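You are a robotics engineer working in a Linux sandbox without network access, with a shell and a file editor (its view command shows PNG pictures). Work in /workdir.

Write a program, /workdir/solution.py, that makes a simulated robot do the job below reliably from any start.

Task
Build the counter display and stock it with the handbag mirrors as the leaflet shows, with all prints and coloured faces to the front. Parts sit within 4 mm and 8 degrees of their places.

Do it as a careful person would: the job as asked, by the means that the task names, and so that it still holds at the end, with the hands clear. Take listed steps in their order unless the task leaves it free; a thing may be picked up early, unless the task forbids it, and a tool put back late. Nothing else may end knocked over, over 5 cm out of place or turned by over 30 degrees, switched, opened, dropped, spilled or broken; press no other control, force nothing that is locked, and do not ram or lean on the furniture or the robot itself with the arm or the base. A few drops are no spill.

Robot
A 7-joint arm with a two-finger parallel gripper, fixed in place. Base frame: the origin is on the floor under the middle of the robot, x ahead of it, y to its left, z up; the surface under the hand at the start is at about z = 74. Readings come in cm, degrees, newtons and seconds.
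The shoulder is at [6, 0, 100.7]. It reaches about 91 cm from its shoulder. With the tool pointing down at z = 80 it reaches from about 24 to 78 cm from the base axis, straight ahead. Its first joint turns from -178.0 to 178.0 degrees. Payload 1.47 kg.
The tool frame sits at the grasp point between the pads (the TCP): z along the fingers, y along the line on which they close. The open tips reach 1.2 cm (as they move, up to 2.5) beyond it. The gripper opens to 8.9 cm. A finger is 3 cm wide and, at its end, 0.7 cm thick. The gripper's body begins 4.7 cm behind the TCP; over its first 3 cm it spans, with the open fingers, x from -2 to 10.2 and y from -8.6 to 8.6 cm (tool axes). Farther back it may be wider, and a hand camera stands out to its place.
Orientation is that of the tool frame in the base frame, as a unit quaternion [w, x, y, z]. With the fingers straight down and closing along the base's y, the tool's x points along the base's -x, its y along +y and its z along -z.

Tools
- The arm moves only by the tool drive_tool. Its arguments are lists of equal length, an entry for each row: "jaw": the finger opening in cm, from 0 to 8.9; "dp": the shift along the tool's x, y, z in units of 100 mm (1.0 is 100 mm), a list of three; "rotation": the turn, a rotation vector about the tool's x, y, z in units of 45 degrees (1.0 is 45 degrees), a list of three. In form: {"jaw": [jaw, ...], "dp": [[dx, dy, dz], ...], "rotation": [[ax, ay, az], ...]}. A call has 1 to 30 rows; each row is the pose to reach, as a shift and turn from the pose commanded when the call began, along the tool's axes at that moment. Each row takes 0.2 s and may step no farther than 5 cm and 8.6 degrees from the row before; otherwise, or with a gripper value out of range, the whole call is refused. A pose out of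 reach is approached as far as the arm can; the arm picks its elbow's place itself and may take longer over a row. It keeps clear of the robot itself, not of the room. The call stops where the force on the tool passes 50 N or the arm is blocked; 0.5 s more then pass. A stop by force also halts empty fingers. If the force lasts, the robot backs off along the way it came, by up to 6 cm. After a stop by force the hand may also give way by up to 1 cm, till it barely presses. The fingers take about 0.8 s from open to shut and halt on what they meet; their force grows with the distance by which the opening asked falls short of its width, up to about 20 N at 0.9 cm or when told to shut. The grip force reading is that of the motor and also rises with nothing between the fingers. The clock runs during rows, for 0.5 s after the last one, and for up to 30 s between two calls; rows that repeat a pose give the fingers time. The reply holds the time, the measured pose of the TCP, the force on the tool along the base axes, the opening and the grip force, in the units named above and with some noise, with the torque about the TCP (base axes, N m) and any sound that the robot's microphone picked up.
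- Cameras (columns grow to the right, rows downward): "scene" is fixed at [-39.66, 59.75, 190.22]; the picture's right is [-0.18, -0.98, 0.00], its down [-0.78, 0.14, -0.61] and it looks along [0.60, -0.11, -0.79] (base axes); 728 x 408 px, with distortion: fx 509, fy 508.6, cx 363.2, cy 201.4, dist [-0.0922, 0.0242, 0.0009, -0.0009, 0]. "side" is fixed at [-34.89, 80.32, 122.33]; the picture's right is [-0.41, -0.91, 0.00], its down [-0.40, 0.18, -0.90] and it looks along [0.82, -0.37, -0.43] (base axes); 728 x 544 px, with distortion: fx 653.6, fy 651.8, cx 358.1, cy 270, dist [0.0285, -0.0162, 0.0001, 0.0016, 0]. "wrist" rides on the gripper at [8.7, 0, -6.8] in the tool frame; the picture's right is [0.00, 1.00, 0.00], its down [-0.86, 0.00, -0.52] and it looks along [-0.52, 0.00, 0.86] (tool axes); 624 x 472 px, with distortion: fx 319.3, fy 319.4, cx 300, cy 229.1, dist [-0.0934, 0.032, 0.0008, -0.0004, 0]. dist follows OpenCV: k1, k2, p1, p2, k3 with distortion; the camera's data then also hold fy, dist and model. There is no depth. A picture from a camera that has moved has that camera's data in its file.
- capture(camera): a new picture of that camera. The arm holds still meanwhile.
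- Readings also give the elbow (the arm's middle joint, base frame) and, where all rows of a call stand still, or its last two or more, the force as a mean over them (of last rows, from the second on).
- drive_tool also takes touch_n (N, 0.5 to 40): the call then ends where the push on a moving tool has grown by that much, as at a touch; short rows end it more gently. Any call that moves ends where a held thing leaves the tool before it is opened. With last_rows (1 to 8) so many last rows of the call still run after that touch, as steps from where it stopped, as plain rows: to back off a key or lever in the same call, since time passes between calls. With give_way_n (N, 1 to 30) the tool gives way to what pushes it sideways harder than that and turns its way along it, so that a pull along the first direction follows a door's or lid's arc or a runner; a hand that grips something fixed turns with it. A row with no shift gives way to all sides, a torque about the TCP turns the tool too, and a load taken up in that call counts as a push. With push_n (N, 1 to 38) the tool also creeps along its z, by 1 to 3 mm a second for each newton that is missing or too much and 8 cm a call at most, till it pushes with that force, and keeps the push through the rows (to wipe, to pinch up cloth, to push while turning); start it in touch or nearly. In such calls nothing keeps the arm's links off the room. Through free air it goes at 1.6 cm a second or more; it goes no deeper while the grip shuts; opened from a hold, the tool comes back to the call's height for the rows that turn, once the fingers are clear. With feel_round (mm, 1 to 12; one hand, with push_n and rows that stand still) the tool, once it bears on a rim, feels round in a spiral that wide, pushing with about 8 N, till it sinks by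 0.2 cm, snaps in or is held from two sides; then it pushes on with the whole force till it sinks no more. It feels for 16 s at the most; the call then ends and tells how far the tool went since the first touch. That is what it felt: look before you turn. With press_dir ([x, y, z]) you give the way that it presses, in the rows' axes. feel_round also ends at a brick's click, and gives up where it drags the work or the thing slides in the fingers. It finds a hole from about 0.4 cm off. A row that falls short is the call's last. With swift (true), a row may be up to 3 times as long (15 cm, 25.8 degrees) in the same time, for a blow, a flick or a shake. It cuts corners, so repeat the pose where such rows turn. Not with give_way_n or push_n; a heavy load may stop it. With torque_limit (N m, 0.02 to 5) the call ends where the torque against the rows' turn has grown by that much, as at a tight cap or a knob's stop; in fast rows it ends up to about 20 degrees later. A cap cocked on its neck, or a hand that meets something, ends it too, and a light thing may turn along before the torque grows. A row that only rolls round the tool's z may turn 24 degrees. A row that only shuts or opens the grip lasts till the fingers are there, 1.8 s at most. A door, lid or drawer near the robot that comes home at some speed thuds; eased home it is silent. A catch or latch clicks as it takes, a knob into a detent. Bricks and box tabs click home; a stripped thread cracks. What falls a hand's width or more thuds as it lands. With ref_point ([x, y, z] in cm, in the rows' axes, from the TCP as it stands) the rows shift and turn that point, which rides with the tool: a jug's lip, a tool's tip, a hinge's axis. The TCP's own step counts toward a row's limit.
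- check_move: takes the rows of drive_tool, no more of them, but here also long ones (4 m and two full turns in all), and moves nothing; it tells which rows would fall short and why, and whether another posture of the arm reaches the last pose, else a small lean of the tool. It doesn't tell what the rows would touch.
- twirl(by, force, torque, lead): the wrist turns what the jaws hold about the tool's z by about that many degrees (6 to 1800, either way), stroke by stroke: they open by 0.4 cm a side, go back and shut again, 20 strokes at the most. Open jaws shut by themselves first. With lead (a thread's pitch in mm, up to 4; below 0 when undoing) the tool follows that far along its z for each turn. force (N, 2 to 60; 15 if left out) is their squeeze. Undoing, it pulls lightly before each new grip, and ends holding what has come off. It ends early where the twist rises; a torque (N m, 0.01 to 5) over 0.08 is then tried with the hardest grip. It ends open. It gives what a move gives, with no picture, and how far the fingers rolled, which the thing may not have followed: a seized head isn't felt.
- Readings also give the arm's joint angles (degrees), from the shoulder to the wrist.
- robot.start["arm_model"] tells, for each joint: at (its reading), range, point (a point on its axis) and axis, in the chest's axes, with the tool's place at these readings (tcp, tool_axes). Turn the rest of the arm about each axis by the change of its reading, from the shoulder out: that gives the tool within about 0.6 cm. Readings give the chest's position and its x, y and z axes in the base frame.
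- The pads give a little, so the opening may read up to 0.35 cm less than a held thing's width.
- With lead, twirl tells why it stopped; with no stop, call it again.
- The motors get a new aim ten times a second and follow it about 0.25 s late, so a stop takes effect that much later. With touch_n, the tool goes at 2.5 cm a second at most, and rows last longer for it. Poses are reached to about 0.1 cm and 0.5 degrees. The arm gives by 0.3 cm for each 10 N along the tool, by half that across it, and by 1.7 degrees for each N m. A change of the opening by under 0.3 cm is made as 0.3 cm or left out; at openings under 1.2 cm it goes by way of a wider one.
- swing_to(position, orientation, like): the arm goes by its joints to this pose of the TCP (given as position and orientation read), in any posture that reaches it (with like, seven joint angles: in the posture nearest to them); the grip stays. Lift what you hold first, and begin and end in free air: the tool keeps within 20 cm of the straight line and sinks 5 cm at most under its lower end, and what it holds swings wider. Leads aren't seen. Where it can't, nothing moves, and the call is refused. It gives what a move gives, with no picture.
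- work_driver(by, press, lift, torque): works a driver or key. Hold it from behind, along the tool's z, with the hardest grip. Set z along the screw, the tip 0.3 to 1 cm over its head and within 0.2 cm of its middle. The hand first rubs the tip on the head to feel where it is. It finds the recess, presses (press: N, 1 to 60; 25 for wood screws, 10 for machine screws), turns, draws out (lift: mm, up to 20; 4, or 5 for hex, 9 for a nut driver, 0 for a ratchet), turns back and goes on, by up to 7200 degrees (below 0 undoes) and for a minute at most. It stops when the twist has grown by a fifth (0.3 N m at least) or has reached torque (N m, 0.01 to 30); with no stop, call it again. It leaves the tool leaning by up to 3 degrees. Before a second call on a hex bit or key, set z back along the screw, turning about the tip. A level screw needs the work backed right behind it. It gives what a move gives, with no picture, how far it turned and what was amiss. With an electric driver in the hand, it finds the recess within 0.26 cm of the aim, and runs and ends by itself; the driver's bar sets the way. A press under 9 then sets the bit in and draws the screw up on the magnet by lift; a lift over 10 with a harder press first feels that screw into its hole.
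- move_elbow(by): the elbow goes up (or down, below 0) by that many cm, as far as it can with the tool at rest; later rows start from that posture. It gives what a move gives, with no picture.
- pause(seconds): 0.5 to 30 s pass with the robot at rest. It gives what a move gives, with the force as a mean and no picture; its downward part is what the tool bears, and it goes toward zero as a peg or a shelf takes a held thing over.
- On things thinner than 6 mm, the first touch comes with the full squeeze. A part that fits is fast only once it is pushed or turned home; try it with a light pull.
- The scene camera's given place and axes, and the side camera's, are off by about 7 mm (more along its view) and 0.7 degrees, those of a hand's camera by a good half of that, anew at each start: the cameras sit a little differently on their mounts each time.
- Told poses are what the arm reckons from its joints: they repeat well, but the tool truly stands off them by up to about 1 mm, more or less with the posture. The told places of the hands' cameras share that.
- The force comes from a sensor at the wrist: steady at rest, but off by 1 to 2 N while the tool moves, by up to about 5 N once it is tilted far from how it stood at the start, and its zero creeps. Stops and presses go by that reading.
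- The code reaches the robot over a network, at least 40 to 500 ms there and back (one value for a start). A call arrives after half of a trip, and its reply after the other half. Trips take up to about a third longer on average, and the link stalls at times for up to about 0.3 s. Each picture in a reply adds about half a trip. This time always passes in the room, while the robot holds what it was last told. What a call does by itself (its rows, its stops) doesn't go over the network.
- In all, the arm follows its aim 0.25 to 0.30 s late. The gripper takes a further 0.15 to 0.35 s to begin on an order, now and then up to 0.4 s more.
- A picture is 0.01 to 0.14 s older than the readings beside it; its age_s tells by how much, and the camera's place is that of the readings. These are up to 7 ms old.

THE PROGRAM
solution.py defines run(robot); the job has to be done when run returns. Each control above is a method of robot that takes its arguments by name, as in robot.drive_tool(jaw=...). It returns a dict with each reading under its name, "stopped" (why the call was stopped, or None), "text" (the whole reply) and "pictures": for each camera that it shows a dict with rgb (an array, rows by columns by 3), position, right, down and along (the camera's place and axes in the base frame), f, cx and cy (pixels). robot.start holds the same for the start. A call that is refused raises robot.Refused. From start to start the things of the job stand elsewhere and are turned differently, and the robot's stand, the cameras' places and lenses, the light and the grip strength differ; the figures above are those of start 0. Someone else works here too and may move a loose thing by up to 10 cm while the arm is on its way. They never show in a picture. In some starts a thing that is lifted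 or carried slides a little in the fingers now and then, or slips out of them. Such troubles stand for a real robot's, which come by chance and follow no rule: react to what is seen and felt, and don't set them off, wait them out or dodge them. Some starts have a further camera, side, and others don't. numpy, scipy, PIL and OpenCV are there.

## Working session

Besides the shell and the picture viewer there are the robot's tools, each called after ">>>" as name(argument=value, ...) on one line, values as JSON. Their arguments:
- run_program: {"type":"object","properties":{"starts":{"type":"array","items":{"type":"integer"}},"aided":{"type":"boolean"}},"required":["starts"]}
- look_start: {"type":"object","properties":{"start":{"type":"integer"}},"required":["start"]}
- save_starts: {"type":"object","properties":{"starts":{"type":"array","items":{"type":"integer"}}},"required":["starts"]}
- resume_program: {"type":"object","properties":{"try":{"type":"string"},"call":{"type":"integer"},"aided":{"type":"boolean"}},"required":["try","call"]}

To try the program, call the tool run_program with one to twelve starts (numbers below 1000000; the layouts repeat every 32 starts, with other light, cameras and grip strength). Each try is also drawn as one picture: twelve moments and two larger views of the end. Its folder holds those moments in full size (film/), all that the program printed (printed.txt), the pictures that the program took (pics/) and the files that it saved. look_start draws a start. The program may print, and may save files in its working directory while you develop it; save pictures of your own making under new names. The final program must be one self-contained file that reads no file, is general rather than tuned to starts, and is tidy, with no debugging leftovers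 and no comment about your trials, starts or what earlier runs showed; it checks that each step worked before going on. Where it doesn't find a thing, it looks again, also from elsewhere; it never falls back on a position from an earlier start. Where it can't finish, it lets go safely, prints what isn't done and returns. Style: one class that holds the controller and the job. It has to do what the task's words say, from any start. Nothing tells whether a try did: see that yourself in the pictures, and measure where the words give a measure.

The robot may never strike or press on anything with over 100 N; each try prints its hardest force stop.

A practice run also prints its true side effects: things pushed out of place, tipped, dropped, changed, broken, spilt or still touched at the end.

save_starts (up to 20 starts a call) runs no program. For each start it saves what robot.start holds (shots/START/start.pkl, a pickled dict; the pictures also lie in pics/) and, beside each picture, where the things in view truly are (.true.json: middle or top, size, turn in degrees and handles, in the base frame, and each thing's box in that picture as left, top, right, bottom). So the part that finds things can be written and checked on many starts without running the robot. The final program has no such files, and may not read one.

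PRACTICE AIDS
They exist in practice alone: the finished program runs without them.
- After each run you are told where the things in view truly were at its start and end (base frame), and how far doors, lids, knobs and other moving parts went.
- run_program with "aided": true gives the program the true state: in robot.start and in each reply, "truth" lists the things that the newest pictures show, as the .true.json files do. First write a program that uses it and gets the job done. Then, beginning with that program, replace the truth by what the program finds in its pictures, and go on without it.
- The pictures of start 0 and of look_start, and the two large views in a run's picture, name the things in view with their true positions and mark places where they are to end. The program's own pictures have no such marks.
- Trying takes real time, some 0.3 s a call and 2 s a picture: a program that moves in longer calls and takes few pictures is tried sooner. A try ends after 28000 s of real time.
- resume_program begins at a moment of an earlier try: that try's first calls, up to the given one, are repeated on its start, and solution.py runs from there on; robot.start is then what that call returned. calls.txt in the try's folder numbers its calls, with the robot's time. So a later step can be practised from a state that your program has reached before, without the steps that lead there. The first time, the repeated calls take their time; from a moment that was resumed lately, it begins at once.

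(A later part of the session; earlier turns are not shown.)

>>> run_program(starts=[292,293,294,295,296,297,298,299,300,301,302,303])

```text
start 292: the program ran to its end; ended at 1289 s after 712 calls; force stops 0; side effects: none; picture: runs/051_start292/film.png
truly, at the start (base frame, cm): display base middle [44.0, 29.6, 75.0], turned -49.0 degrees; stepped side middle [29.9, 59.6, 80.4], turned -35.0 degrees; sign post middle [24.8, 61.9, 84.3], turned 145.0 degrees; stepped side middle [34.1, 56.7, 80.4], turned -35.0 degrees; sign post middle [24.9, 67.6, 84.3], turned 145.0 degrees; slotted step middle [49.5, 2.9, 74.9], turned -44.0 degrees; slotted step middle [65.6, -3.1, 74.9], turned -40.0 degrees; slotted step middle [66.2, 9.0, 74.9], turned -45.0 degrees; header sign middle [77.8, 26.8, 76.7], turned -53.0 degrees; price ticket middle [70.0, 14.8, 76.5], turned -45.0 degrees; handbag mirror middle [7.4, 44.8, 77.6], turned -43.0 degrees; handbag mirror middle [10.3, 47.9, 77.6], turned -43.0 degrees; handbag mirror middle [13.2, 51.0, 77.6], turned -43.0 degrees; handbag mirror middle [15.8, 42.8, 77.6], turned -43.0 degrees; handbag mirror middle [18.7, 45.8, 77.6], turned -43.0 degrees; handbag mirror middle [12.9, 39.7, 77.6], turned -43.0 degrees
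truly, at the end (base frame, cm): display base middle [44.0, 29.6, 75.0], turned -49.0 degrees; stepped side middle [51.3, 21.1, 80.1], turned -49.0 degrees; sign post middle [44.5, 41.2, 84.4], turned 131.0 degrees; stepped side middle [36.7, 38.1, 80.1], turned -49.0 degrees; sign post middle [55.5, 28.3, 84.4], turned -19.0 degrees; slotted step middle [40.8, 26.8, 79.0], turned 131.0 degrees; slotted step middle [44.0, 29.6, 82.0], turned -49.0 degrees; slotted step middle [47.1, 32.3, 85.0], turned 131.0 degrees; header sign middle [50.0, 34.7, 93.9], turned -49.0 degrees; price ticket middle [37.8, 24.2, 76.8], turned -49.0 degrees; handbag mirror middle [47.1, 32.3, 87.7], turned -49.0 degrees; handbag mirror middle [51.5, 27.3, 87.7], turned -49.0 degrees; handbag mirror middle [42.7, 37.4, 87.7], turned -49.0 degrees; handbag mirror middle [39.7, 34.7, 84.7], turned -50.0 degrees; handbag mirror middle [44.0, 29.6, 84.7], turned -49.0 degrees; handbag mirror middle [48.4, 24.5, 84.7], turned -49.0 degrees
Right side: the side slipped out of the fingers.
Price ticket: the ticket slipped out of the fingers.
Price ticket: the ticket had to be slid into the open.
Yellow mirror of the bottom row: the yellow slipped out of the fingers.
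The display is built and stocked.

start 293: the program ran to its end; ended at 787 s after 524 calls; force stops 0; side effects: none; picture: runs/051_start293/film.png
truly, at the start (base frame, cm): display base middle [40.6, -10.7, 75.0], turned 89.0 degrees; stepped side middle [55.9, 16.2, 80.4], turned -92.0 degrees; sign post middle [55.1, 21.8, 84.3], turned 88.0 degrees; stepped side middle [55.7, 11.2, 80.4], turned -92.0 degrees; sign post middle [60.0, 24.8, 84.3], turned 88.0 degrees; slotted step middle [31.9, -40.8, 74.9], turned -90.0 degrees; slotted step middle [38.9, -43.0, 74.9], turned -89.0 degrees; slotted step middle [46.1, -43.5, 74.9], turned -94.0 degrees; header sign middle [70.7, -41.1, 76.7], turned -95.0 degrees; price ticket middle [53.6, -40.1, 76.5], turned -90.0 degrees; handbag mirror middle [35.9, 27.5, 77.6], turned -95.0 degrees; handbag mirror middle [40.1, 27.1, 77.6], turned -95.0 degrees; handbag mirror middle [44.2, 26.7, 77.6], turned -95.0 degrees; handbag mirror middle [39.3, 19.6, 77.6], turned -95.0 degrees; handbag mirror middle [43.5, 19.2, 77.6], turned -95.0 degrees; handbag mirror middle [35.2, 20.0, 77.6], turned -95.0 degrees
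truly, at the end (base frame, cm): display base middle [40.6, -10.7, 75.0], turned 89.0 degrees; stepped side middle [40.9, 0.5, 80.1], turned 89.0 degrees; sign post middle [32.4, -19.0, 84.4], turned -1.0 degrees; stepped side middle [40.4, -21.9, 80.1], turned 89.0 degrees; sign post middle [32.8, -2.0, 84.4], turned 89.0 degrees; slotted step middle [36.5, -10.5, 85.0], turned -91.0 degrees; slotted step middle [44.9, -10.8, 79.0], turned 89.0 degrees; slotted step middle [40.7, -10.7, 82.0], turned 89.0 degrees; header sign middle [32.7, -10.4, 93.9], turned 89.0 degrees; price ticket middle [48.8, -11.0, 76.8], turned 88.0 degrees; handbag mirror middle [36.6, -10.5, 87.7], turned 88.0 degrees; handbag mirror middle [36.7, -3.8, 87.7], turned 89.0 degrees; handbag mirror middle [40.8, -10.7, 84.7], turned 89.0 degrees; handbag mirror middle [40.6, -17.4, 84.7], turned 89.0 degrees; handbag mirror middle [36.4, -17.2, 87.7], turned 88.0 degrees; handbag mirror middle [40.9, -4.1, 84.7], turned 88.0 degrees
The display is built and stocked.

start 294: the program ran to its end; ended at 1043 s after 552 calls; force stops 0; side effects: none; picture: runs/051_start294/film.png
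truly, at the start (base frame, cm): display base middle [51.8, -9.3, 75.0], turned -171.0 degrees; stepped side middle [59.5, 18.0, 80.4], turned -59.0 degrees; sign post middle [55.8, 22.2, 84.3], turned 121.0 degrees; stepped side middle [62.1, 13.8, 80.4], turned -59.0 degrees; sign post middle [58.2, 27.4, 84.3], turned 121.0 degrees; slotted step middle [31.8, -51.3, 74.9], turned 100.0 degrees; slotted step middle [40.8, -39.7, 74.9], turned -91.0 degrees; slotted step middle [47.4, -41.1, 74.9], turned -91.0 degrees; header sign middle [67.0, -49.6, 76.7], turned 107.0 degrees; price ticket middle [53.5, -39.2, 76.5], turned -92.0 degrees; handbag mirror middle [31.5, 27.8, 77.6], turned -88.0 degrees; handbag mirror middle [35.7, 27.9, 77.6], turned -88.0 degrees; handbag mirror middle [39.9, 28.1, 77.6], turned -88.0 degrees; handbag mirror middle [36.0, 20.4, 77.6], turned -88.0 degrees; handbag mirror middle [40.2, 20.6, 77.6], turned -88.0 degrees; handbag mirror middle [31.8, 20.3, 77.6], turned -88.0 degrees
truly, at the end (base frame, cm): display base middle [51.8, -9.3, 75.0], turned -171.0 degrees; stepped side middle [40.8, -11.1, 80.1], turned -171.0 degrees; sign post middle [44.7, -18.6, 84.4], turned -141.0 degrees; stepped side middle [63.0, -7.7, 80.1], turned -171.0 degrees; sign post middle [61.5, -16.0, 84.4], turned -51.0 degrees; slotted step middle [52.0, -9.5, 82.0], turned -171.0 degrees; slotted step middle [51.3, -5.3, 79.0], turned 9.0 degrees; slotted step middle [52.6, -13.6, 85.0], turned -171.0 degrees; header sign middle [53.1, -17.3, 93.9], turned -171.0 degrees; price ticket middle [50.6, -1.3, 76.8], turned -172.0 degrees; handbag mirror middle [52.6, -13.6, 87.7], turned -171.0 degrees; handbag mirror middle [46.0, -14.7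, 87.7], turned -171.0 degrees; handbag mirror middle [59.3, -12.6, 87.7], turned -171.0 degrees; handbag mirror middle [58.7, -8.5, 84.7], turned -172.0 degrees; handbag mirror middle [52.1, -9.5, 84.7], turned -171.0 degrees; handbag mirror middle [45.4, -10.5, 84.7], turned -171.0 degrees
Middle step: the step is not where it was.
The display is built and stocked.

start 295: the program ran to its end; ended at 926 s after 529 calls; force stops 0; side effects: none; picture: runs/051_start295/film.png
truly, at the start (base frame, cm): display base middle [49.9, -10.3, 75.0], turned -84.0 degrees; stepped side middle [61.1, 20.6, 80.4], turned -58.0 degrees; sign post middle [57.4, 24.7, 84.3], turned 122.0 degrees; stepped side middle [63.8, 16.3, 80.4], turned -58.0 degrees; sign post middle [59.7, 29.9, 84.3], turned 122.0 degrees; slotted step middle [33.5, -36.5, 74.9], turned -91.0 degrees; slotted step middle [39.8, -39.5, 74.9], turned -92.0 degrees; slotted step middle [46.1, -39.1, 74.9], turned -91.0 degrees; header sign middle [67.4, -50.5, 76.7], turned 86.0 degrees; price ticket middle [53.0, -38.9, 76.5], turned -90.0 degrees; handbag mirror middle [33.1, 29.4, 77.6], turned -80.0 degrees; handbag mirror middle [37.2, 30.1, 77.6], turned -80.0 degrees; handbag mirror middle [41.3, 30.9, 77.6], turned -80.0 degrees; handbag mirror middle [38.5, 22.7, 77.6], turned -80.0 degrees; handbag mirror middle [42.7, 23.5, 77.6], turned -80.0 degrees; handbag mirror middle [34.4, 22.0, 77.6], turned -80.0 degrees
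truly, at the end (base frame, cm): display base middle [49.9, -10.3, 75.0], turned -84.0 degrees; stepped side middle [51.0, -21.5, 80.1], turned -84.0 degrees; sign post middle [58.6, -17.9, 84.4], turned -54.0 degrees; stepped side middle [48.8, 0.8, 80.1], turned -84.0 degrees; sign post middle [57.1, -1.0, 84.4], turned 96.0 degrees; slotted step middle [49.9, -10.3, 82.0], turned 95.0 degrees; slotted step middle [45.7, -10.7, 79.0], turned -84.0 degrees; slotted step middle [54.0, -9.9, 85.0], turned 96.0 degrees; header sign middle [57.8, -9.5, 93.9], turned -85.0 degrees; price ticket middle [41.7, -11.0, 76.8], turned -85.0 degrees; handbag mirror middle [54.0, -9.9, 87.7], turned -85.0 degrees; handbag mirror middle [54.7, -16.6, 87.7], turned -85.0 degrees; handbag mirror middle [53.4, -3.3, 87.7], turned -85.0 degrees; handbag mirror middle [49.3, -3.7, 84.7], turned -85.0 degrees; handbag mirror middle [49.8, -10.4, 84.7], turned -85.0 degrees; handbag mirror middle [50.5, -17.0, 84.7], turned -84.0 degrees
The display is built and stocked.

start 296: the program ran to its end; ended at 1024 s after 524 calls; force stops 0; side effects: none; picture: runs/051_start296/film.png
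truly, at the start (base frame, cm): display base middle [38.1, 35.4, 75.0], turned 21.0 degrees; stepped side middle [28.4, 64.4, 80.4], turned -27.0 degrees; sign post middle [23.1, 66.0, 84.3], turned 153.0 degrees; stepped side middle [32.9, 62.1, 80.4], turned -27.0 degrees; sign post middle [22.4, 71.7, 84.3], turned 153.0 degrees; slotted step middle [50.0, 0.7, 74.9], turned -44.0 degrees; slotted step middle [54.4, 8.9, 74.9], turned -39.0 degrees; slotted step middle [60.9, 12.1, 74.9], turned -44.0 degrees; header sign middle [69.4, 30.4, 76.7], turned -51.0 degrees; price ticket middle [66.5, 15.9, 76.5], turned -48.0 degrees; handbag mirror middle [0.3, 49.2, 77.6], turned -45.0 degrees; handbag mirror middle [3.3, 52.2, 77.6], turned -45.0 degrees; handbag mirror middle [6.2, 55.1, 77.6], turned -45.0 degrees; handbag mirror middle [8.5, 46.8, 77.6], turned -45.0 degrees; handbag mirror middle [11.5, 49.8, 77.6], turned -45.0 degrees; handbag mirror middle [5.6, 43.9, 77.6], turned -45.0 degrees
truly, at the end (base frame, cm): display base middle [38.1, 35.4, 75.0], turned 21.0 degrees; stepped side middle [48.5, 39.5, 80.1], turned 21.0 degrees; sign post middle [27.2, 39.7, 84.4], turned -159.0 degrees; stepped side middle [27.7, 31.3, 80.1], turned 21.0 degrees; sign post middle [43.1, 45.9, 84.4], turned -158.0 degrees; slotted step middle [36.6, 39.4, 85.0], turned 22.0 degrees; slotted step middle [38.2, 35.5, 82.0], turned 21.0 degrees; slotted step middle [39.7, 31.6, 79.0], turned 22.0 degrees; header sign middle [35.2, 42.9, 93.9], turned 22.0 degrees; price ticket middle [41.2, 27.8, 76.8], turned 21.0 degrees; handbag mirror middle [33.4, 29.1, 81.7], turned 21.0 degrees; handbag mirror middle [39.6, 31.6, 81.7], turned 22.0 degrees; handbag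 mirror middle [45.9, 34.1, 81.7], turned 22.0 degrees; handbag mirror middle [31.9, 33.1, 84.7], turned 22.0 degrees; handbag mirror middle [38.1, 35.5, 84.7], turned 22.0 degrees; handbag mirror middle [44.4, 37.9, 84.7], turned 21.0 degrees
The display is built and stocked.

start 297: the program ran to its end; ended at 911 s after 533 calls; force stops 0; side effects: none; picture: runs/051_start297/film.png
truly, at the start (base frame, cm): display base middle [42.0, -11.5, 75.0], turned -94.0 degrees; stepped side middle [53.1, 17.8, 80.4], turned -83.0 degrees; sign post middle [51.5, 23.2, 84.3], turned 97.0 degrees; stepped side middle [53.7, 12.9, 80.4], turned -83.0 degrees; sign post middle [55.9, 26.9, 84.3], turned 97.0 degrees; slotted step middle [25.5, -43.6, 74.9], turned -88.0 degrees; slotted step middle [33.7, -46.8, 74.9], turned -80.0 degrees; slotted step middle [45.4, -47.8, 74.9], turned -99.0 degrees; header sign middle [60.6, -10.0, 76.7], turned 82.0 degrees; price ticket middle [55.3, -46.4, 76.5], turned -79.0 degrees; handbag mirror middle [30.7, 24.8, 77.6], turned -85.0 degrees; handbag mirror middle [34.8, 25.1, 77.6], turned -85.0 degrees; handbag mirror middle [39.0, 25.5, 77.6], turned -85.0 degrees; handbag mirror middle [35.5, 17.7, 77.6], turned -85.0 degrees; handbag mirror middle [39.7, 18.0, 77.6], turned -85.0 degrees; handbag mirror middle [31.3, 17.3, 77.6], turned -85.0 degrees
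truly, at the end (base frame, cm): display base middle [42.0, -11.5, 75.0], turned -94.0 degrees; stepped side middle [42.9, -0.3, 80.1], turned -94.0 degrees; sign post middle [49.4, -20.5, 84.4], turned -124.0 degrees; stepped side middle [41.2, -22.6, 80.1], turned -94.0 degrees; sign post middle [50.7, -3.6, 84.4], turned -34.0 degrees; slotted step middle [42.1, -11.5, 82.0], turned 86.0 degrees; slotted step middle [46.3, -11.8, 85.0], turned 86.0 degrees; slotted step middle [38.0, -11.2, 79.0], turned -94.0 degrees; header sign middle [50.1, -12.1, 93.9], turned -94.0 degrees; price ticket middle [33.9, -10.9, 76.8], turned -94.0 degrees; handbag mirror middle [46.4, -11.8, 87.7], turned -94.0 degrees; handbag mirror middle [45.9, -18.5, 87.7], turned -94.0 degrees; handbag mirror middle [46.8, -5.2, 87.7], turned -95.0 degrees; handbag mirror middle [42.7, -4.8, 84.7], turned -95.0 degrees; handbag mirror middle [42.2, -11.5, 84.7], turned -94.0 degrees; handbag mirror middle [41.7, -18.2, 84.7], turned -94.0 degrees
The display is built and stocked.

start 298: the program ran to its end; ended at 919 s after 567 calls; force stops 0; side effects: none; picture: runs/051_start298/film.png
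truly, at the start (base frame, cm): display base middle [40.6, -10.6, 75.0], turned -83.0 degrees; stepped side middle [62.2, 19.1, 80.4], turned -77.0 degrees; sign post middle [60.1, 24.3, 84.3], turned 103.0 degrees; stepped side middle [63.3, 14.3, 80.4], turned -77.0 degrees; sign post middle [64.0, 28.5, 84.3], turned 103.0 degrees; slotted step middle [33.1, -41.8, 74.9], turned -86.0 degrees; slotted step middle [39.5, -41.6, 74.9], turned -92.0 degrees; slotted step middle [46.6, -42.4, 74.9], turned -96.0 degrees; header sign middle [68.5, -38.3, 76.7], turned -97.0 degrees; price ticket middle [54.7, -38.4, 76.5], turned -91.0 degrees; handbag mirror middle [36.7, 26.5, 77.6], turned -88.0 degrees; handbag mirror middle [40.9, 26.7, 77.6], turned -88.0 degrees; handbag mirror middle [45.1, 26.9, 77.6], turned -88.0 degrees; handbag mirror middle [41.2, 19.2, 77.6], turned -88.0 degrees; handbag mirror middle [45.3, 19.4, 77.6], turned -88.0 degrees; handbag mirror middle [37.0, 19.0, 77.6], turned -88.0 degrees
truly, at the end (base frame, cm): display base middle [40.6, -10.6, 75.0], turned -83.0 degrees; stepped side middle [41.9, -21.7, 80.1], turned -83.0 degrees; sign post middle [49.5, -18.1, 84.4], turned -113.0 degrees; stepped side middle [39.3, 0.5, 80.1], turned -83.0 degrees; sign post middle [47.5, -1.2, 84.4], turned -23.0 degrees; slotted step middle [44.9, -10.2, 85.0], turned -83.0 degrees; slotted step middle [36.5, -11.1, 79.0], turned -83.0 degrees; slotted step middle [40.7, -10.5, 82.0], turned -83.0 degrees; header sign middle [48.6, -9.6, 93.9], turned -83.0 degrees; price ticket middle [32.4, -11.5, 76.8], turned -83.0 degrees; handbag mirror middle [44.9, -10.2, 87.7], turned -83.0 degrees; handbag mirror middle [45.7, -16.8, 87.7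], turned -83.0 degrees; handbag mirror middle [44.1, -3.5, 87.7], turned -83.0 degrees; handbag mirror middle [40.0, -3.9, 84.7], turned -84.0 degrees; handbag mirror middle [40.7, -10.5, 84.7], turned -84.0 degrees; handbag mirror middle [41.5, -17.2, 84.7], turned -83.0 degrees
The display is built and stocked.

start 299: the program ran to its end; ended at 7288 s after 3403 calls; force stops 0; side effects: none; picture: runs/051_start299/film.png
truly, at the start (base frame, cm): display base middle [45.2, 34.7, 75.0], turned -110.0 degrees; stepped side middle [31.5, 61.5, 80.4], turned -41.0 degrees; sign post middle [26.7, 64.3, 84.3], turned 139.0 degrees; stepped side middle [35.2, 58.2, 80.4], turned -41.0 degrees; sign post middle [27.4, 70.0, 84.3], turned 139.0 degrees; slotted step middle [58.8, -2.1, 74.9], turned -43.0 degrees; slotted step middle [62.7, 3.2, 74.9], turned -43.0 degrees; slotted step middle [67.5, 11.1, 74.9], turned -48.0 degrees; header sign middle [78.9, 26.9, 76.7], turned -56.0 degrees; price ticket middle [74.7, 14.8, 76.5], turned -45.0 degrees; handbag mirror middle [9.2, 49.5, 77.6], turned -43.0 degrees; handbag mirror middle [12.1, 52.5, 77.6], turned -43.0 degrees; handbag mirror middle [14.9, 55.6, 77.6], turned -43.0 degrees; handbag mirror middle [17.6, 47.5, 77.6], turned -43.0 degrees; handbag mirror middle [20.4, 50.5, 77.6], turned -43.0 degrees; handbag mirror middle [14.7, 44.4, 77.6], turned -43.0 degrees
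truly, at the end (base frame, cm): display base middle [45.2, 34.7, 75.0], turned -110.0 degrees; stepped side middle [41.4, 24.2, 80.1], turned -110.0 degrees; sign post middle [55.7, 39.9, 84.4], turned 70.0 degrees; stepped side middle [49.2, 45.2, 80.1], turned -110.0 degrees; sign post middle [49.8, 23.9, 84.4], turned 40.0 degrees; slotted step middle [41.3, 36.2, 79.0], turned -110.0 degrees; slotted step middle [67.1, 16.6, 77.3], turned -105.0 degrees; slotted step middle [45.2, 34.7, 82.0], turned -110.0 degrees; header sign middle [52.8, 32.0, 93.9], turned -110.0 degrees; price ticket middle [37.5, 37.5, 76.8], turned -110.0 degrees; handbag mirror middle [9.2, 49.5, 77.6], turned -43.0 degrees; handbag mirror middle [12.1, 52.5, 77.6], turned -43.0 degrees; handbag mirror middle [14.9, 55.6, 77.6], turned -43.0 degrees; handbag mirror middle [17.6, 47.5, 77.6], turned -43.0 degrees; handbag mirror middle [20.4, 50.5, 77.6], turned -43.0 degrees; handbag mirror middle [14.7, 44.4, 77.6], turned -43.0 degrees
where it was.
Middle step: the step is not where it was.
Top step: the step was missed by the fingers.
Top step: the step is not where it was.
Top step: the step is not where it was.
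Top step: the step is not where it was.
The step is not to be found.
The step is not to be found.
The step is not to be found.
The step is not to be found.
The step is not to be found.
The step is not to be found.
Top step: there is no way to bring a step.
Bottom step: there is no way to bring a step.
Middle step: there is no way to bring a step.
Top step: there is no way to bring a step.
Price ticket: the sign rack is not where it was.
Price ticket: the base is not where it was.
The base is not to be found.
The base is not to be found.
Price ticket: the base is not where it was.
The base is not to be found.
The base is not to be found.
Bottom step: there is no way to bring a step.
Middle step: there is no way to bring a step.
Top step: there is no way to bring a step.
Bottom step: there is no way to bring a step.
Middle step: there is no way to bring a step.
Top step: there is no way to bring a step.
Bottom step: there is no way to bring a step.
Middle step: there is no way to bring a step.
Top step: there is no way to bring a step.
Bottom step: there is no way to bring a step.
Middle step: there is no way to bring a step.
Top step: there is no way to bring a step.
Bottom step: there is no way to bring a step.
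Middle step: there is no way to bring a step.
Top step: there is no way to bring a step.
Bottom step: there is no way to bring a step.
Middle step: there is no way to bring a step.
Top step: there is no way to bring a step.
Bottom step: there is no way to bring a step.
Middle step: there is no way to bring a step.
Top step: there is no way to bring a step.
Bottom step: there is no way to bring a step.
Middle step: there is no way to bring a step.
Top step: there is no way to bring a step.
Bottom step: there is no way to bring a step.
Middle step: there is no way to bring a step.
Top step: there is no way to bring a step.
Bottom step: there is no way to bring a step.
Middle step: there is no way to bring a step.
Top step: there is no way to bring a step.
Not done: bottom step, middle step, top step, pink mirror of the top row, yellow mirror of the top row, blue mirror of the top row, blue mirror of the middle row, pink mirror of the middle row, yellow mirror of the middle row, yellow mirror of the bottom row, blue mirror of the bottom row, pink mirror of the bottom row.

start 300: the program ran to its end; ended at 1171 s after 596 calls; force stops 1, the hardest at 50 N; side effects: none; picture: runs/051_start300/film.png
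truly, at the start (base frame, cm): display base middle [48.5, 2.2, 75.0], turned 163.0 degrees; stepped side middle [62.1, 30.6, 80.4], turned -82.0 degrees; sign post middle [60.4, 35.9, 84.3], turned 98.0 degrees; stepped side middle [62.9, 25.6, 80.4], turned -82.0 degrees; sign post middle [64.7, 39.8, 84.3], turned 98.0 degrees; slotted step middle [30.7, -33.5, 74.9], turned -89.0 degrees; slotted step middle [40.5, -31.0, 74.9], turned -89.0 degrees; slotted step middle [46.8, -29.3, 74.9], turned -90.0 degrees; header sign middle [58.7, -32.6, 77.2], turned -93.0 degrees; price ticket middle [54.0, -32.4, 76.5], turned -93.0 degrees; handbag mirror middle [36.4, 38.3, 77.6], turned -98.0 degrees; handbag mirror middle [40.6, 37.7, 77.6], turned -98.0 degrees; handbag mirror middle [44.7, 37.1, 77.6], turned -98.0 degrees; handbag mirror middle [39.5, 30.3, 77.6], turned -98.0 degrees; handbag mirror middle [43.7, 29.6, 77.6], turned -98.0 degrees; handbag mirror middle [35.3, 30.9, 77.6], turned -98.0 degrees
truly, at the end (base frame, cm): display base middle [48.5, 2.2, 75.0], turned 163.0 degrees; stepped side middle [37.8, 5.5, 80.1], turned 163.0 degrees; sign post middle [54.3, -8.0, 84.4], turned -137.0 degrees; stepped side middle [59.2, -1.1, 80.1], turned 163.0 degrees; sign post middle [38.0, -3.0, 84.4], turned 133.0 degrees; slotted step middle [47.3, -1.9, 85.0], turned 163.0 degrees; slotted step middle [49.8, 6.1, 79.0], turned 163.0 degrees; slotted step middle [48.6, 2.2, 82.0], turned -17.0 degrees; header sign middle [46.2, -5.5, 93.9], turned 163.0 degrees; price ticket middle [50.9, 10.0, 76.8], turned 163.0 degrees; handbag mirror middle [47.4, -1.9, 87.7], turned 163.0 degrees; handbag mirror middle [41.0, 0.0, 87.7], turned 163.0 degrees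; handbag mirror middle [53.8, -3.8, 87.7], turned 163.0 degrees; handbag mirror middle [55.1, 0.2, 84.7], turned 163.0 degrees; handbag mirror middle [48.6, 2.2, 84.7], turned 163.0 degrees; handbag mirror middle [42.2, 4.1, 84.7], turned 163.0 degrees
Top step: the step slipped out of the fingers.
Yellow mirror of the top row: the yellow slipped out of the fingers.
The display is built and stocked.

start 301: the program ran to its end; ended at 997 s after 528 calls; force stops 0; side effects: none; picture: runs/051_start301/film.png
truly, at the start (base frame, cm): display base middle [52.8, -11.0, 75.0], turned -6.0 degrees; stepped side middle [61.4, 14.9, 80.4], turned -94.0 degrees; sign post middle [60.8, 20.4, 84.3], turned 86.0 degrees; stepped side middle [61.0, 9.9, 80.4], turned -94.0 degrees; sign post middle [65.8, 23.3, 84.3], turned 86.0 degrees; slotted step middle [31.1, -36.5, 74.9], turned 94.0 degrees; slotted step middle [38.3, -48.7, 74.9], turned -86.0 degrees; slotted step middle [46.1, -39.6, 74.9], turned -86.0 degrees; header sign middle [67.8, -41.2, 76.7], turned -106.0 degrees; price ticket middle [54.5, -44.2, 76.5], turned -86.0 degrees; handbag mirror middle [31.2, 23.4, 77.6], turned -84.0 degrees; handbag mirror middle [35.3, 23.8, 77.6], turned -84.0 degrees; handbag mirror middle [39.5, 24.3, 77.6], turned -84.0 degrees; handbag mirror middle [36.2, 16.4, 77.6], turned -84.0 degrees; handbag mirror middle [40.3, 16.8, 77.6], turned -84.0 degrees; handbag mirror middle [32.0, 15.9, 77.6], turned -84.0 degrees
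truly, at the end (base frame, cm): display base middle [52.8, -11.0, 75.0], turned -6.0 degrees; stepped side middle [63.9, -12.2, 80.1], turned -6.0 degrees; sign post middle [45.2, -2.2, 84.4], turned -101.0 degrees; stepped side middle [41.7, -9.9, 80.1], turned -6.0 degrees; sign post middle [62.1, -4.0, 84.4], turned -6.0 degrees; slotted step middle [53.3, -6.9, 85.0], turned 174.0 degrees; slotted step middle [52.4, -15.2, 79.0], turned -6.0 degrees; slotted step middle [52.9, -11.1, 82.0], turned 174.0 degrees; header sign middle [53.7, -3.1, 93.9], turned -6.0 degrees; price ticket middle [52.0, -19.2, 76.8], turned -6.0 degrees; handbag mirror middle [53.3, -6.9, 87.7], turned -6.0 degrees; handbag mirror middle [60.0, -7.5, 87.7], turned -6.0 degrees; handbag mirror middle [46.7, -6.1, 87.7], turned -6.0 degrees; handbag mirror middle [46.2, -10.3, 84.7], turned -6.0 degrees; handbag mirror middle [52.8, -11.1, 84.7], turned -7.0 degrees; handbag mirror middle [59.6, -11.8, 84.7], turned -5.0 degrees
The display is built and stocked.

start 302: the program ran to its end; ended at 1060 s after 578 calls; force stops 0; side effects: none; picture: runs/051_start302/film.png
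truly, at the start (base frame, cm): display base middle [50.9, -1.0, 75.0], turned -15.0 degrees; stepped side middle [55.6, 26.7, 80.4], turned -93.0 degrees; sign post middle [54.9, 32.2, 84.3], turned 87.0 degrees; stepped side middle [55.4, 21.7, 80.4], turned -93.0 degrees; sign post middle [59.8, 35.2, 84.3], turned 87.0 degrees; slotted step middle [32.1, -41.6, 74.9], turned 89.0 degrees; slotted step middle [39.5, -32.6, 74.9], turned -93.0 degrees; slotted step middle [47.3, -33.0, 74.9], turned -98.0 degrees; header sign middle [66.6, -25.7, 76.7], turned 105.0 degrees; price ticket middle [55.0, -34.0, 76.5], turned -90.0 degrees; handbag mirror middle [35.7, 34.3, 77.6], turned -92.0 degrees; handbag mirror middle [39.9, 34.2, 77.6], turned -92.0 degrees; handbag mirror middle [44.1, 34.0, 77.6], turned -92.0 degrees; handbag mirror middle [39.7, 26.7, 77.6], turned -92.0 degrees; handbag mirror middle [43.9, 26.5, 77.6], turned -92.0 degrees; handbag mirror middle [35.5, 26.8, 77.6], turned -92.0 degrees
truly, at the end (base frame, cm): display base middle [50.9, -1.0, 75.0], turned -15.0 degrees; stepped side middle [61.8, -3.9, 80.1], turned -15.0 degrees; sign post middle [44.7, 8.9, 84.4], turned -105.0 degrees; stepped side middle [40.1, 1.9, 80.1], turned -15.0 degrees; sign post middle [61.2, 4.5, 84.4], turned 15.0 degrees; slotted step middle [52.1, 3.0, 85.0], turned -15.0 degrees; slotted step middle [49.9, -5.0, 79.0], turned 165.0 degrees; slotted step middle [51.0, -1.0, 82.0], turned -15.0 degrees; header sign middle [53.1, 6.7, 93.9], turned -15.0 degrees; price ticket middle [48.8, -8.9, 76.8], turned -15.0 degrees; handbag mirror middle [52.2, 3.0, 87.7], turned -15.0 degrees; handbag mirror middle [50.0, -5.0, 81.7], turned -15.0 degrees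; handbag mirror middle [51.1, -1.1, 84.7], turned -15.0 degrees; handbag mirror middle [44.6, 0.8, 84.7], turned -15.0 degrees; handbag mirror middle [45.7, 4.8, 87.7], turned -15.0 degrees; handbag mirror middle [43.5, -3.4, 81.7], turned -15.0 degrees
Blue mirror of the middle row: the blue slipped out of the fingers.
The display is built and stocked.

start 303: the program ran to its end; ended at 1095 s after 589 calls; force stops 0; side effects: none; picture: runs/051_start303/film.png
truly, at the start (base frame, cm): display base middle [51.6, 2.8, 75.0], turned 5.0 degrees; stepped side middle [58.2, 28.9, 80.4], turned -91.0 degrees; sign post middle [57.3, 34.4, 84.3], turned 89.0 degrees; stepped side middle [58.0, 23.9, 80.4], turned -91.0 degrees; sign post middle [62.2, 37.5, 84.3], turned 89.0 degrees; slotted step middle [33.4, -23.7, 74.9], turned 89.0 degrees; slotted step middle [39.8, -25.5, 74.9], turned -93.0 degrees; slotted step middle [47.4, -23.4, 74.9], turned -93.0 degrees; header sign middle [61.4, -25.9, 77.2], turned -87.0 degrees; price ticket middle [56.7, -26.2, 76.5], turned -87.0 degrees; handbag mirror middle [32.5, 36.2, 77.6], turned -83.0 degrees; handbag mirror middle [36.7, 36.7, 77.6], turned -83.0 degrees; handbag mirror middle [40.9, 37.2, 77.6], turned -83.0 degrees; handbag mirror middle [37.7, 29.3, 77.6], turned -83.0 degrees; handbag mirror middle [41.8, 29.8, 77.6], turned -83.0 degrees; handbag mirror middle [33.5, 28.7, 77.6], turned -83.0 degrees
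truly, at the end (base frame, cm): display base middle [51.6, 2.8, 75.0], turned 5.0 degrees; stepped side middle [62.8, 3.8, 80.1], turned 5.0 degrees; sign post middle [42.4, 9.9, 84.4], turned -85.0 degrees; stepped side middle [40.5, 1.8, 80.1], turned 5.0 degrees; sign post middle [59.3, 11.5, 84.4], turned 5.0 degrees; slotted step middle [51.7, 2.7, 82.0], turned -175.0 degrees; slotted step middle [52.0, -1.4, 79.0], turned 5.0 degrees; slotted step middle [51.2, 6.9, 85.0], turned 5.0 degrees; header sign middle [50.9, 10.7, 93.9], turned 5.0 degrees; price ticket middle [52.4, -5.4, 76.8], turned 5.0 degrees; handbag mirror middle [58.3, 3.3, 84.7], turned 5.0 degrees; handbag mirror middle [57.9, 7.6, 87.7], turned 6.0 degrees; handbag mirror middle [51.7, 2.7, 84.7], turned 5.0 degrees; handbag mirror middle [45.0, 2.2, 84.7], turned 4.0 degrees; handbag mirror middle [44.5, 6.3, 87.7], turned 5.0 degrees; handbag mirror middle [51.1, 6.9, 87.7], turned 5.0 degrees
Middle step: the step is not where it was.
The display is built and stocked.
```

```bash
cd /workdir; head -40 runs/051_start299/printed.txt; ls runs/051_start299 runs/051_start299/pics | head -30; ls runs/051_start299/pics | wc -l; head -c 2500 runs/051_start299/calls.txt
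```

```text
Survey: the header is not where it was.
Bottom step: the step is not where it was.
Bottom step: the step is not in its place.
The step is not to be found.
Bottom step: the step is not where it was.
Bottom step: the step is not where it was.
Bottom step: the step is not where it was.
Bottom step: the step is not where it was.
Bottom step: the step is not where it was.
Bottom step: the step is not where it was.
Bottom step: the step is not where it was.
Bottom step: the step is not where it was.
Bottom step: the step did not come up as it should.
Bottom step: the step did not come up as it should.
Middle step: the step did not come up as it should.
Middle step: the step did not come up as it should.
Middle step: the base is not where it was.
Middle step: the base is not where it was.
Middle step: the step stands beside its place.
The step is not to be found.
Middle step: the step is not where it was.
Middle step: the step is not where it was.
Middle step: the step is not where it was.
Middle step: the step is not where it was.
Middle step: the step is not where it was.
Middle step: the step is not where it was.
Middle step: the step is not where it was.
Top step: the step was missed by the fingers.
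Top step: the step is not where it was.
Top step: the step is not where it was.
Top step: the step is not where it was.
The step is not to be found.
The step is not to be found.
The step is not to be found.
The step is not to be found.
The step is not to be found.
The step is not to be found.
Top step: there is no way to bring a step.
Bottom step: there is no way to bring a step.
Middle step: there is no way to bring a step.
runs/051_start299:
calls.txt
film
film.png
pics
printed.txt
solution.py

runs/051_start299/pics:
000_scene.json
000_scene.png
000_side.json
000_side.png
000_wrist.json
000_wrist.png
006_wrist.json
006_wrist.png
008_wrist.json
008_wrist.png
012_wrist.json
012_wrist.png
014_wrist.json
014_wrist.png
018_wrist.json
018_wrist.png
020_wrist.json
020_wrist.png
024_wrist.json
024_wrist.png
027_wrist.json
1900
1 1.8 s drive_tool
2 4.0 s swing_to
3 6.2 s swing_to
4 7.2 s drive_tool
5 7.3 s capture
6 10.0 s drive_tool
7 10.1 s capture
8 11.8 s swing_to
9 12.8 s drive_tool
10 12.9 s capture
11 15.5 s drive_tool
12 15.6 s capture
13 17.4 s swing_to
14 18.4 s drive_tool
15 18.4 s capture
16 21.1 s drive_tool
17 21.1 s capture
18 39.9 s swing_to
19 41.8 s drive_tool
20 41.8 s capture
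21 43.8 s swing_to
22 44.8 s drive_tool
23 44.9 s capture
24 47.9 s swing_to
25 48.9 s drive_tool
26 48.9 s capture
27 50.6 s swing_to
28 51.6 s drive_tool
29 51.7 s capture
30 55.9 s swing_to
31 56.9 s drive_tool
32 57.0 s capture
33 59.6 s drive_tool
34 61.6 s swing_to
35 63.5 s swing_to
36 64.9 s drive_tool
37 64.9 s capture
38 67.8 s swing_to
39 69.9 s swing_to
40 70.9 s drive_tool
41 71.0 s capture
42 73.4 s drive_tool
43 73.5 s capture
44 75.1 s swing_to
45 76.1 s drive_tool
46 76.2 s capture
47 78.6 s drive_tool
48 78.7 s capture
49 80.3 s swing_to
50 81.3 s drive_tool
51 81.4 s capture
52 97.3 s swing_to
53 98.8 s swing_to
54 100.6 s drive_tool
55 100.6 s capture
56 102.6 s swing_to
57 103.6 s drive_tool
58 103.7 s capture
59 106.7 s swing_to
60 107.7 s drive_tool
61 107.8 s capture
62 109.4 s swing_to
63 110.4 s drive_tool
64 110.5 s capture
65 115.8 s swing_to
66 117.6 s drive_tool
67 117.6 s capture
68 119.9 s drive_tool
69 119.9 s capture
70 124.0 s swing_to
71 127.8 s swing_to
72 128.8 s drive_tool
73 128.8 s capture
74 133.2 s swing_to
75 134.2 s drive_tool
76 134.2 s capture
77 136.5 s drive_tool
78 140.9 s swing_to
79 142.5 s drive_tool
80 142.5 s capture
81 143.8 s drive_tool
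82 146.8 s drive_tool
83 146.9 s capture
84 148.1 s drive_tool
85 149.3 s drive_tool
86 151.1 s drive_tool
87 151.2 s capture
88 153.1 s drive_tool
89 155.1 s swing_to
90 156.1 s drive_tool
91 156.2 s capture
92 157.7 s drive_tool
93 159.7 s drive_tool
94 159.8 s capture
95 161.1 s drive_tool
96 165.5 s drive_tool
97 166.7 s drive_tool
98 168.7 s drive_tool
99 168.8 s capture
100 170.1 s drive_tool
101 171.9 s drive_tool
102 174.2 s swing_to
103 175.7 s drive_tool
104 176.8 s drive_tool
105 176.8 s capture
106 178.0 s drive_tool
107 180.8 s drive_tool
108 180.9 s capture
109 182.1 s drive_tool
110 183.5 s drive_tool
111 185.3 s drive_tool
112 185.4 s capture
113 187.2 s drive_tool
114 188.9 s drive_tool
115 190.7 s swing_to
116 192.4 s swing_to
117 193.4 s drive_tool
118 193.5 s capture
119 194.8 s drive_tool
120 196.8 s drive_tool
121 196.9 s capture
122 198.2 s drive_tool
123 199.2 s drive_tool
124
```

View /workdir/runs/051_start299/film.png

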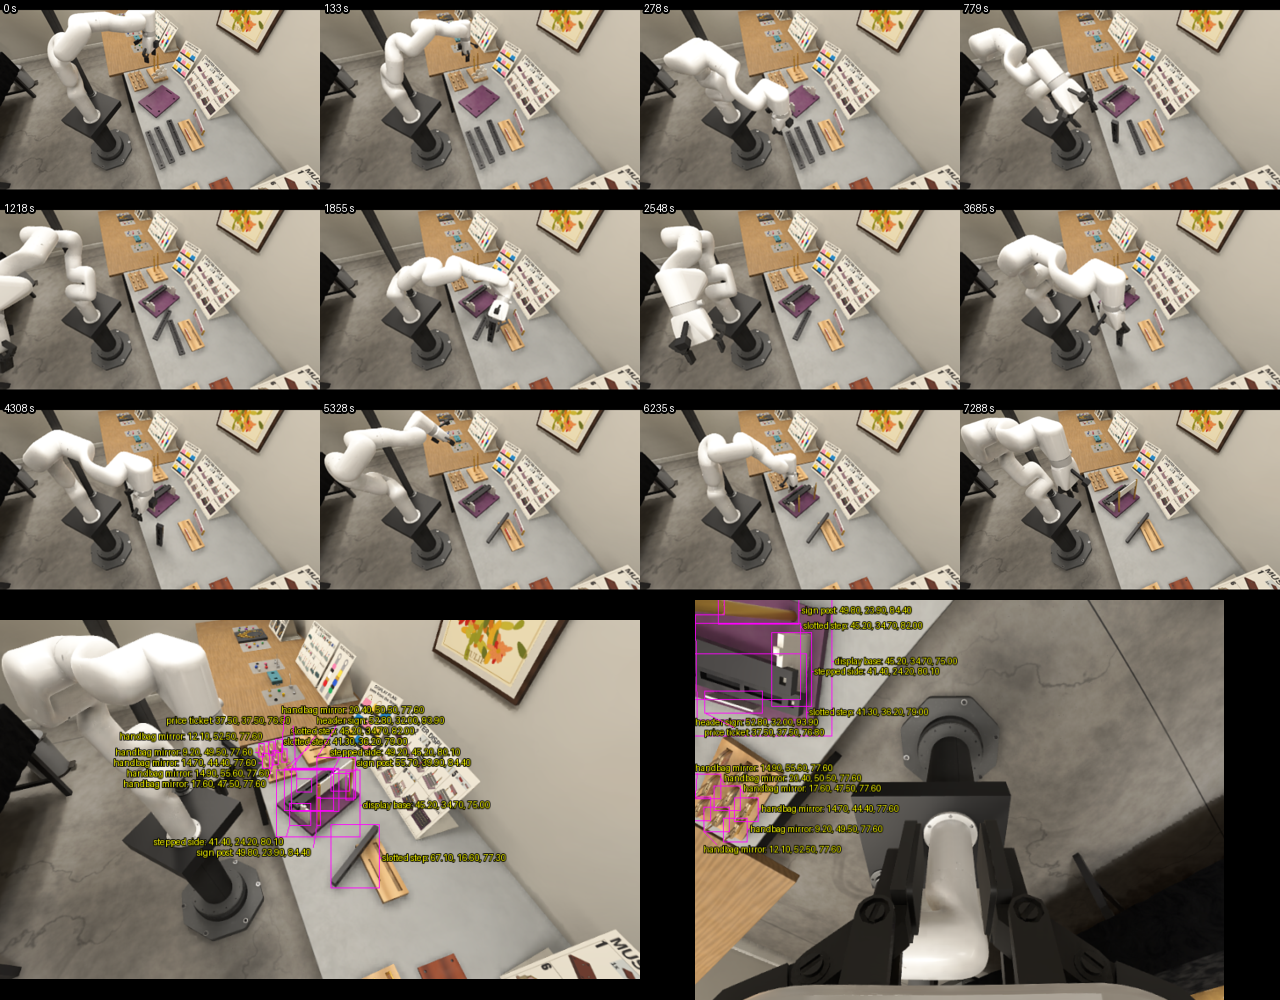

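```bash
cd /workdir && cat dev/last.py; cat dev/hooks.py; cat dev/exp8.py; ls runs/051_start299/pics | grep wrist.png | head -90 | tr '\n' ' '
```

```text
import sys,glob,cv2,numpy as np
ims=[]
for st in sys.argv[2].split():
    d=glob.glob(f'/workdir/runs/{sys.argv[1]}_start{st}')[0]
    fs=sorted(glob.glob(d+'/pics/*_wrist.png'),key=lambda f:int(f.split('/')[-1].split('_')[0]))
    for k in eval(sys.argv[3]):
        im=cv2.imread(fs[k]); im=(255*(im/255.)**.8).astype('u1'); cv2.putText(im,st+' '+fs[k].split('/')[-1][:3],(5,20),0,.7,(0,0,255),2)
        sc=float(sys.argv[5]) if len(sys.argv)>5 else 1
        ims.append(cv2.resize(im,None,fx=sc,fy=sc,interpolation=cv2.INTER_AREA))
c=int(sys.argv[4])
while len(ims)%c: ims.append(0*ims[0])
cv2.imwrite('/workdir/tmp/a.png',np.vstack([np.hstack(ims[i:i+c]) for i in range(0,len(ims),c)]))


# ======== development hooks
import pickle, time, os
np.set_printoptions(precision=3, suppress=True, linewidth=170)
def p6(T):
    d = untwist(T); return np.round(np.r_[d[:3], d[3:] / DEG], 2).tolist()
MID = {'side': 3.85, 'step': 0.9, 'post': 9.65, 'ticket': 1.6, 'header': 2.75}
class Spy:
    def __init__(s, robot, b): s._r, s._b = robot, b
    def __getattr__(s, k): return getattr(s._r, k)
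    def capture(s, **k):
        s._b.shot = s._r.capture(**k); return s._b.shot
    def swing_to(s, **k):
        q0, t0 = np.round(s._b.joints / DEG).tolist(), s._b.last['t']
        try: r = s._r.swing_to(**k)
        except s._r.Refused as e:
            print('   swing REFUSED', str(e)[:200], q0, np.round(k['like']).tolist(), np.round(s._b.tool[:3, 3]).tolist(), np.round(k['position']).tolist()); raise
        d = np.abs(np.array(r['joint angles']) - k['like']).max()
        if d > 6 or r['t'] - t0 > 7: print('   swing OFF', round(d), 'dt', round(r['t'] - t0, 1), q0, np.round(k['like']).tolist(), np.round(r['joint angles']).tolist())
        return r
class Dev(DisplayBuilder):
    nv = 0
    def __init__(self, robot):
        super().__init__(robot); self.robot = Spy(robot, self)
    def take_reply(self, r):
        self.last = r; self.force = np.array(r.get("mean force", r["ft_force"]))
        extra = [l for l in r['text'].split('\n') if l.split(':')[0] not in r or 'sound' in l.split(':')[0] or 'heard' in l]
        if extra or r['stopped']: print('   reply t', r['t'], (r['stopped'] or '')[:70], extra)
        return super().take_reply(r)
    def glide(self, goal, pace=3.0, **o):
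        r = super().glide(goal, pace, **o)
        if ('touch_n' in o or 'push_n' in o) and getattr(self, 'verbose', 1): print('     glide', pace, o, 'err', p6(frame(*(self.tool[:3,3]-goal[:3,3])) @ twist(np.r_[0,0,0,untwist(self.tool @ inv(goal))[3:]])), 'F', self.force)
        return r
    def plan_for(self, seat):
        t0 = time.time(); p = super().plan_for(seat)
        if p is None: return p
        G = p.start.pose @ p.grip.tool; E = p.end.pose @ p.grip.tool
        print(f" plan {p.part.kind} -> {p.end.name} cost {p.cost:.2f} pinch {p6(p.grip.tool @ p.grip.pinch)[:3]} w {p.grip.width} gcost {p.grip.cost} look {np.round(p.grip.tool[:3,0],2)} z {np.round(p.grip.tool[:3,2],2)} worldz {np.round(G[:3,2],2)} -> {np.round(E[:3,2],2)} open {p.grip.opening} {time.time()-t0:.1f}s")
        return p
    def drag(self, part, tool, shift):
        print(f"  nudge {part.kind} {np.round(shift, 1).tolist()} from {np.round(self.middle(part), 1).tolist()} tilt {np.arccos(min(1, -tool[2, 2])) / DEG:.0f}"); super().drag(part, tool, shift)
    def fill(self, seat):
        print('\n==', seat.name, 't', self.last['t']); super().fill(seat)
    def inspect(self):
        print('\n== inspect', 't', self.last['t']); super().inspect()
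    def search(self, thing, views, centre, radius):
        q = getattr(self, 'quiet', 0); self.quiet = 1; t0 = time.time(); r = super().search(thing, views, centre, radius); self.quiet = q
        print(f"  search {thing.kind} r {radius} v{[v.n for v in views]} share {r.share:.2f} n {r.count} {p6(r.pose)} {time.time()-t0:.1f}s {self.true_off(thing, r.pose, views)}"); return r
    def true_off(self, thing, pose, views):
        T = [t for v in views for t in (getattr(v, 'truth', None) or [])]
        if not T: return ''
        c = apply(pose, [0, 0, MID.get(thing.kind, 3.0)]); t = min(T, key=lambda t: np.linalg.norm(c - t['centre']))
        return f"TRUE {t['name']} off {np.round(t['centre'] - c, 2)} tilt {t['tilt']} vs {np.arccos(min(1, pose[2, 2])) / DEG:.0f}"
    def right_way_round(self, thing, views):
        self.quiet = 1; r = super().right_way_round(thing, views); self.quiet = 0
        print(f"  found? {thing.kind} v{[v.n for v in views]} share {r.share:.2f} n {r.count} {p6(r.pose)} {self.true_off(thing, r.pose, views)}"); return r
    def set_jaw(self, o):
        super().set_jaw(o)
        if o == 0: print('     shut', self.gap, self.last['grip_force'], self.force)
    def insert(self, part, seat, spin):
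        super().insert(part, seat, spin); print('     seated', p6(inv(self.seat_pose(seat) @ spin) @ self.pose(part)))
    def snap(self):
        v = super().snap(); rep = self.shot; v.n = self.nv; self.nv += 1
        T = rep.get('truth'); T = v.truth = T if T is None or isinstance(T, list) else T['things']
        if T and self.riders(self.hand):
            p = self.riders(self.hand)[0]; c = apply(self.pose(p), [0, 0, MID.get(p.kind, 3.0)])
            t = min(T, key=lambda t: np.linalg.norm(c - t['centre']))
            print(f"     TRUTH v{v.n} {t['name']} off(tool axes) {np.round((t['centre'] - c) @ self.tool[:3, :3], 2)} dz {t['centre'][2] - c[2]:.2f} tilt {t['tilt']} vs {np.arccos(min(1, self.pose(p)[2, 2])) / DEG:.0f} yaw {(t['yaw'] - heading(self.pose(p)[:, 0]) + 90) % 180 - 90:.0f} gap {self.gap}")
        os.makedirs('v', exist_ok=True)
        ix = lambda t: None if t is None else -1 if t is self.hand else [i for i, u in enumerate(self.things) if u is t][0]
        pickle.dump(dict(view={k: x for k, x in vars(v).items() if k not in ('linear', 'maps')}, mount=self.mount_error, table=self.table, t=self.last['t'],
                         things=[(t.kind, t.rel, ix(t.on), t.placed) for t in self.things]), open(f'v/{v.n:03d}.pkl', 'wb'))
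        return v
    def fit(self, group, views, spread, axes=None, start=None, calibrate=False, hunt=True):
        t0 = time.time(); th = group[0]
        before = start if start is not None else th.rel if th.on is self.hand else self.pose(th)
        r = super().fit(group, views, spread, axes, start, calibrate, hunt)
        ax = before if axes is None else axes
        if getattr(self, 'quiet', 0): return r
        print(f"   fit {th.kind}{'*' if th.on is self.hand else ''}+{len(group)-1} v{[getattr(v,'n',-1) for v in views]} share {r.share:.2f} n {r.count} d {p6(inv(ax) @ r.pose @ inv(before) @ ax)} {time.time()-t0:.1f}s")
        return r
    def locate(self, thing, views, *a, **k):
        self.quiet = 1; t0 = time.time(); r = super().locate(thing, views, *a, **k); self.quiet = 0
        print('  locate', thing.kind, r, p6(thing.rel), f'{time.time()-t0:.1f}s'); return r

import builtins as _b, sys as _s
_log = open('log.txt', 'w')
def print(*a):
    _b.print(*a, file=_log, flush=True)
    if str(a[0])[:1] == '!' or str(a[0])[:8] in ('Not done', 'The disp'): _b.print(*a)
def run(robot):
    b = Dev(robot); b.run(); print('! t', b.last['t'], 'views', b.nv)
000_wrist.png 006_wrist.png 008_wrist.png 012_wrist.png 014_wrist.png 018_wrist.png 020_wrist.png 024_wrist.png 027_wrist.png 031_wrist.png 034_wrist.png 038_wrist.png 044_wrist.png 049_wrist.png 052_wrist.png 055_wrist.png 058_wrist.png 061_wrist.png 066_wrist.png 070_wrist.png 073_wrist.png 077_wrist.png 081_wrist.png 083_wrist.png 088_wrist.png 092_wrist.png 097_wrist.png 1002_wrist.png 100_wrist.png 1012_wrist.png 1017_wrist.png 1022_wrist.png 1026_wrist.png 1030_wrist.png 1033_wrist.png 1036_wrist.png 1040_wrist.png 1046_wrist.png 1049_wrist.png 1053_wrist.png 105_wrist.png 1064_wrist.png 1069_wrist.png 1074_wrist.png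 1077_wrist.png 1082_wrist.png 1085_wrist.png 1088_wrist.png 1092_wrist.png 1099_wrist.png 109_wrist.png 1102_wrist.png 1106_wrist.png 1111_wrist.png 1114_wrist.png 1120_wrist.png 1123_wrist.png 1126_wrist.png 1129_wrist.png 1132_wrist.png 1136_wrist.png 113_wrist.png 1140_wrist.png 1146_wrist.png 1151_wrist.png 1154_wrist.png 1160_wrist.png 1163_wrist.png 1166_wrist.png 1169_wrist.png 1172_wrist.png 1176_wrist.png 1180_wrist.png 1185_wrist.png 1190_wrist.png 1193_wrist.png 1197_wrist.png 119_wrist.png 1202_wrist.png 1207_wrist.png 1213_wrist.png 1216_wrist.png 1220_wrist.png 1223_wrist.png 1226_wrist.png 1229_wrist.png 1232_wrist.png 1236_wrist.png 1239_wrist.png 1242_wrist.png 
```

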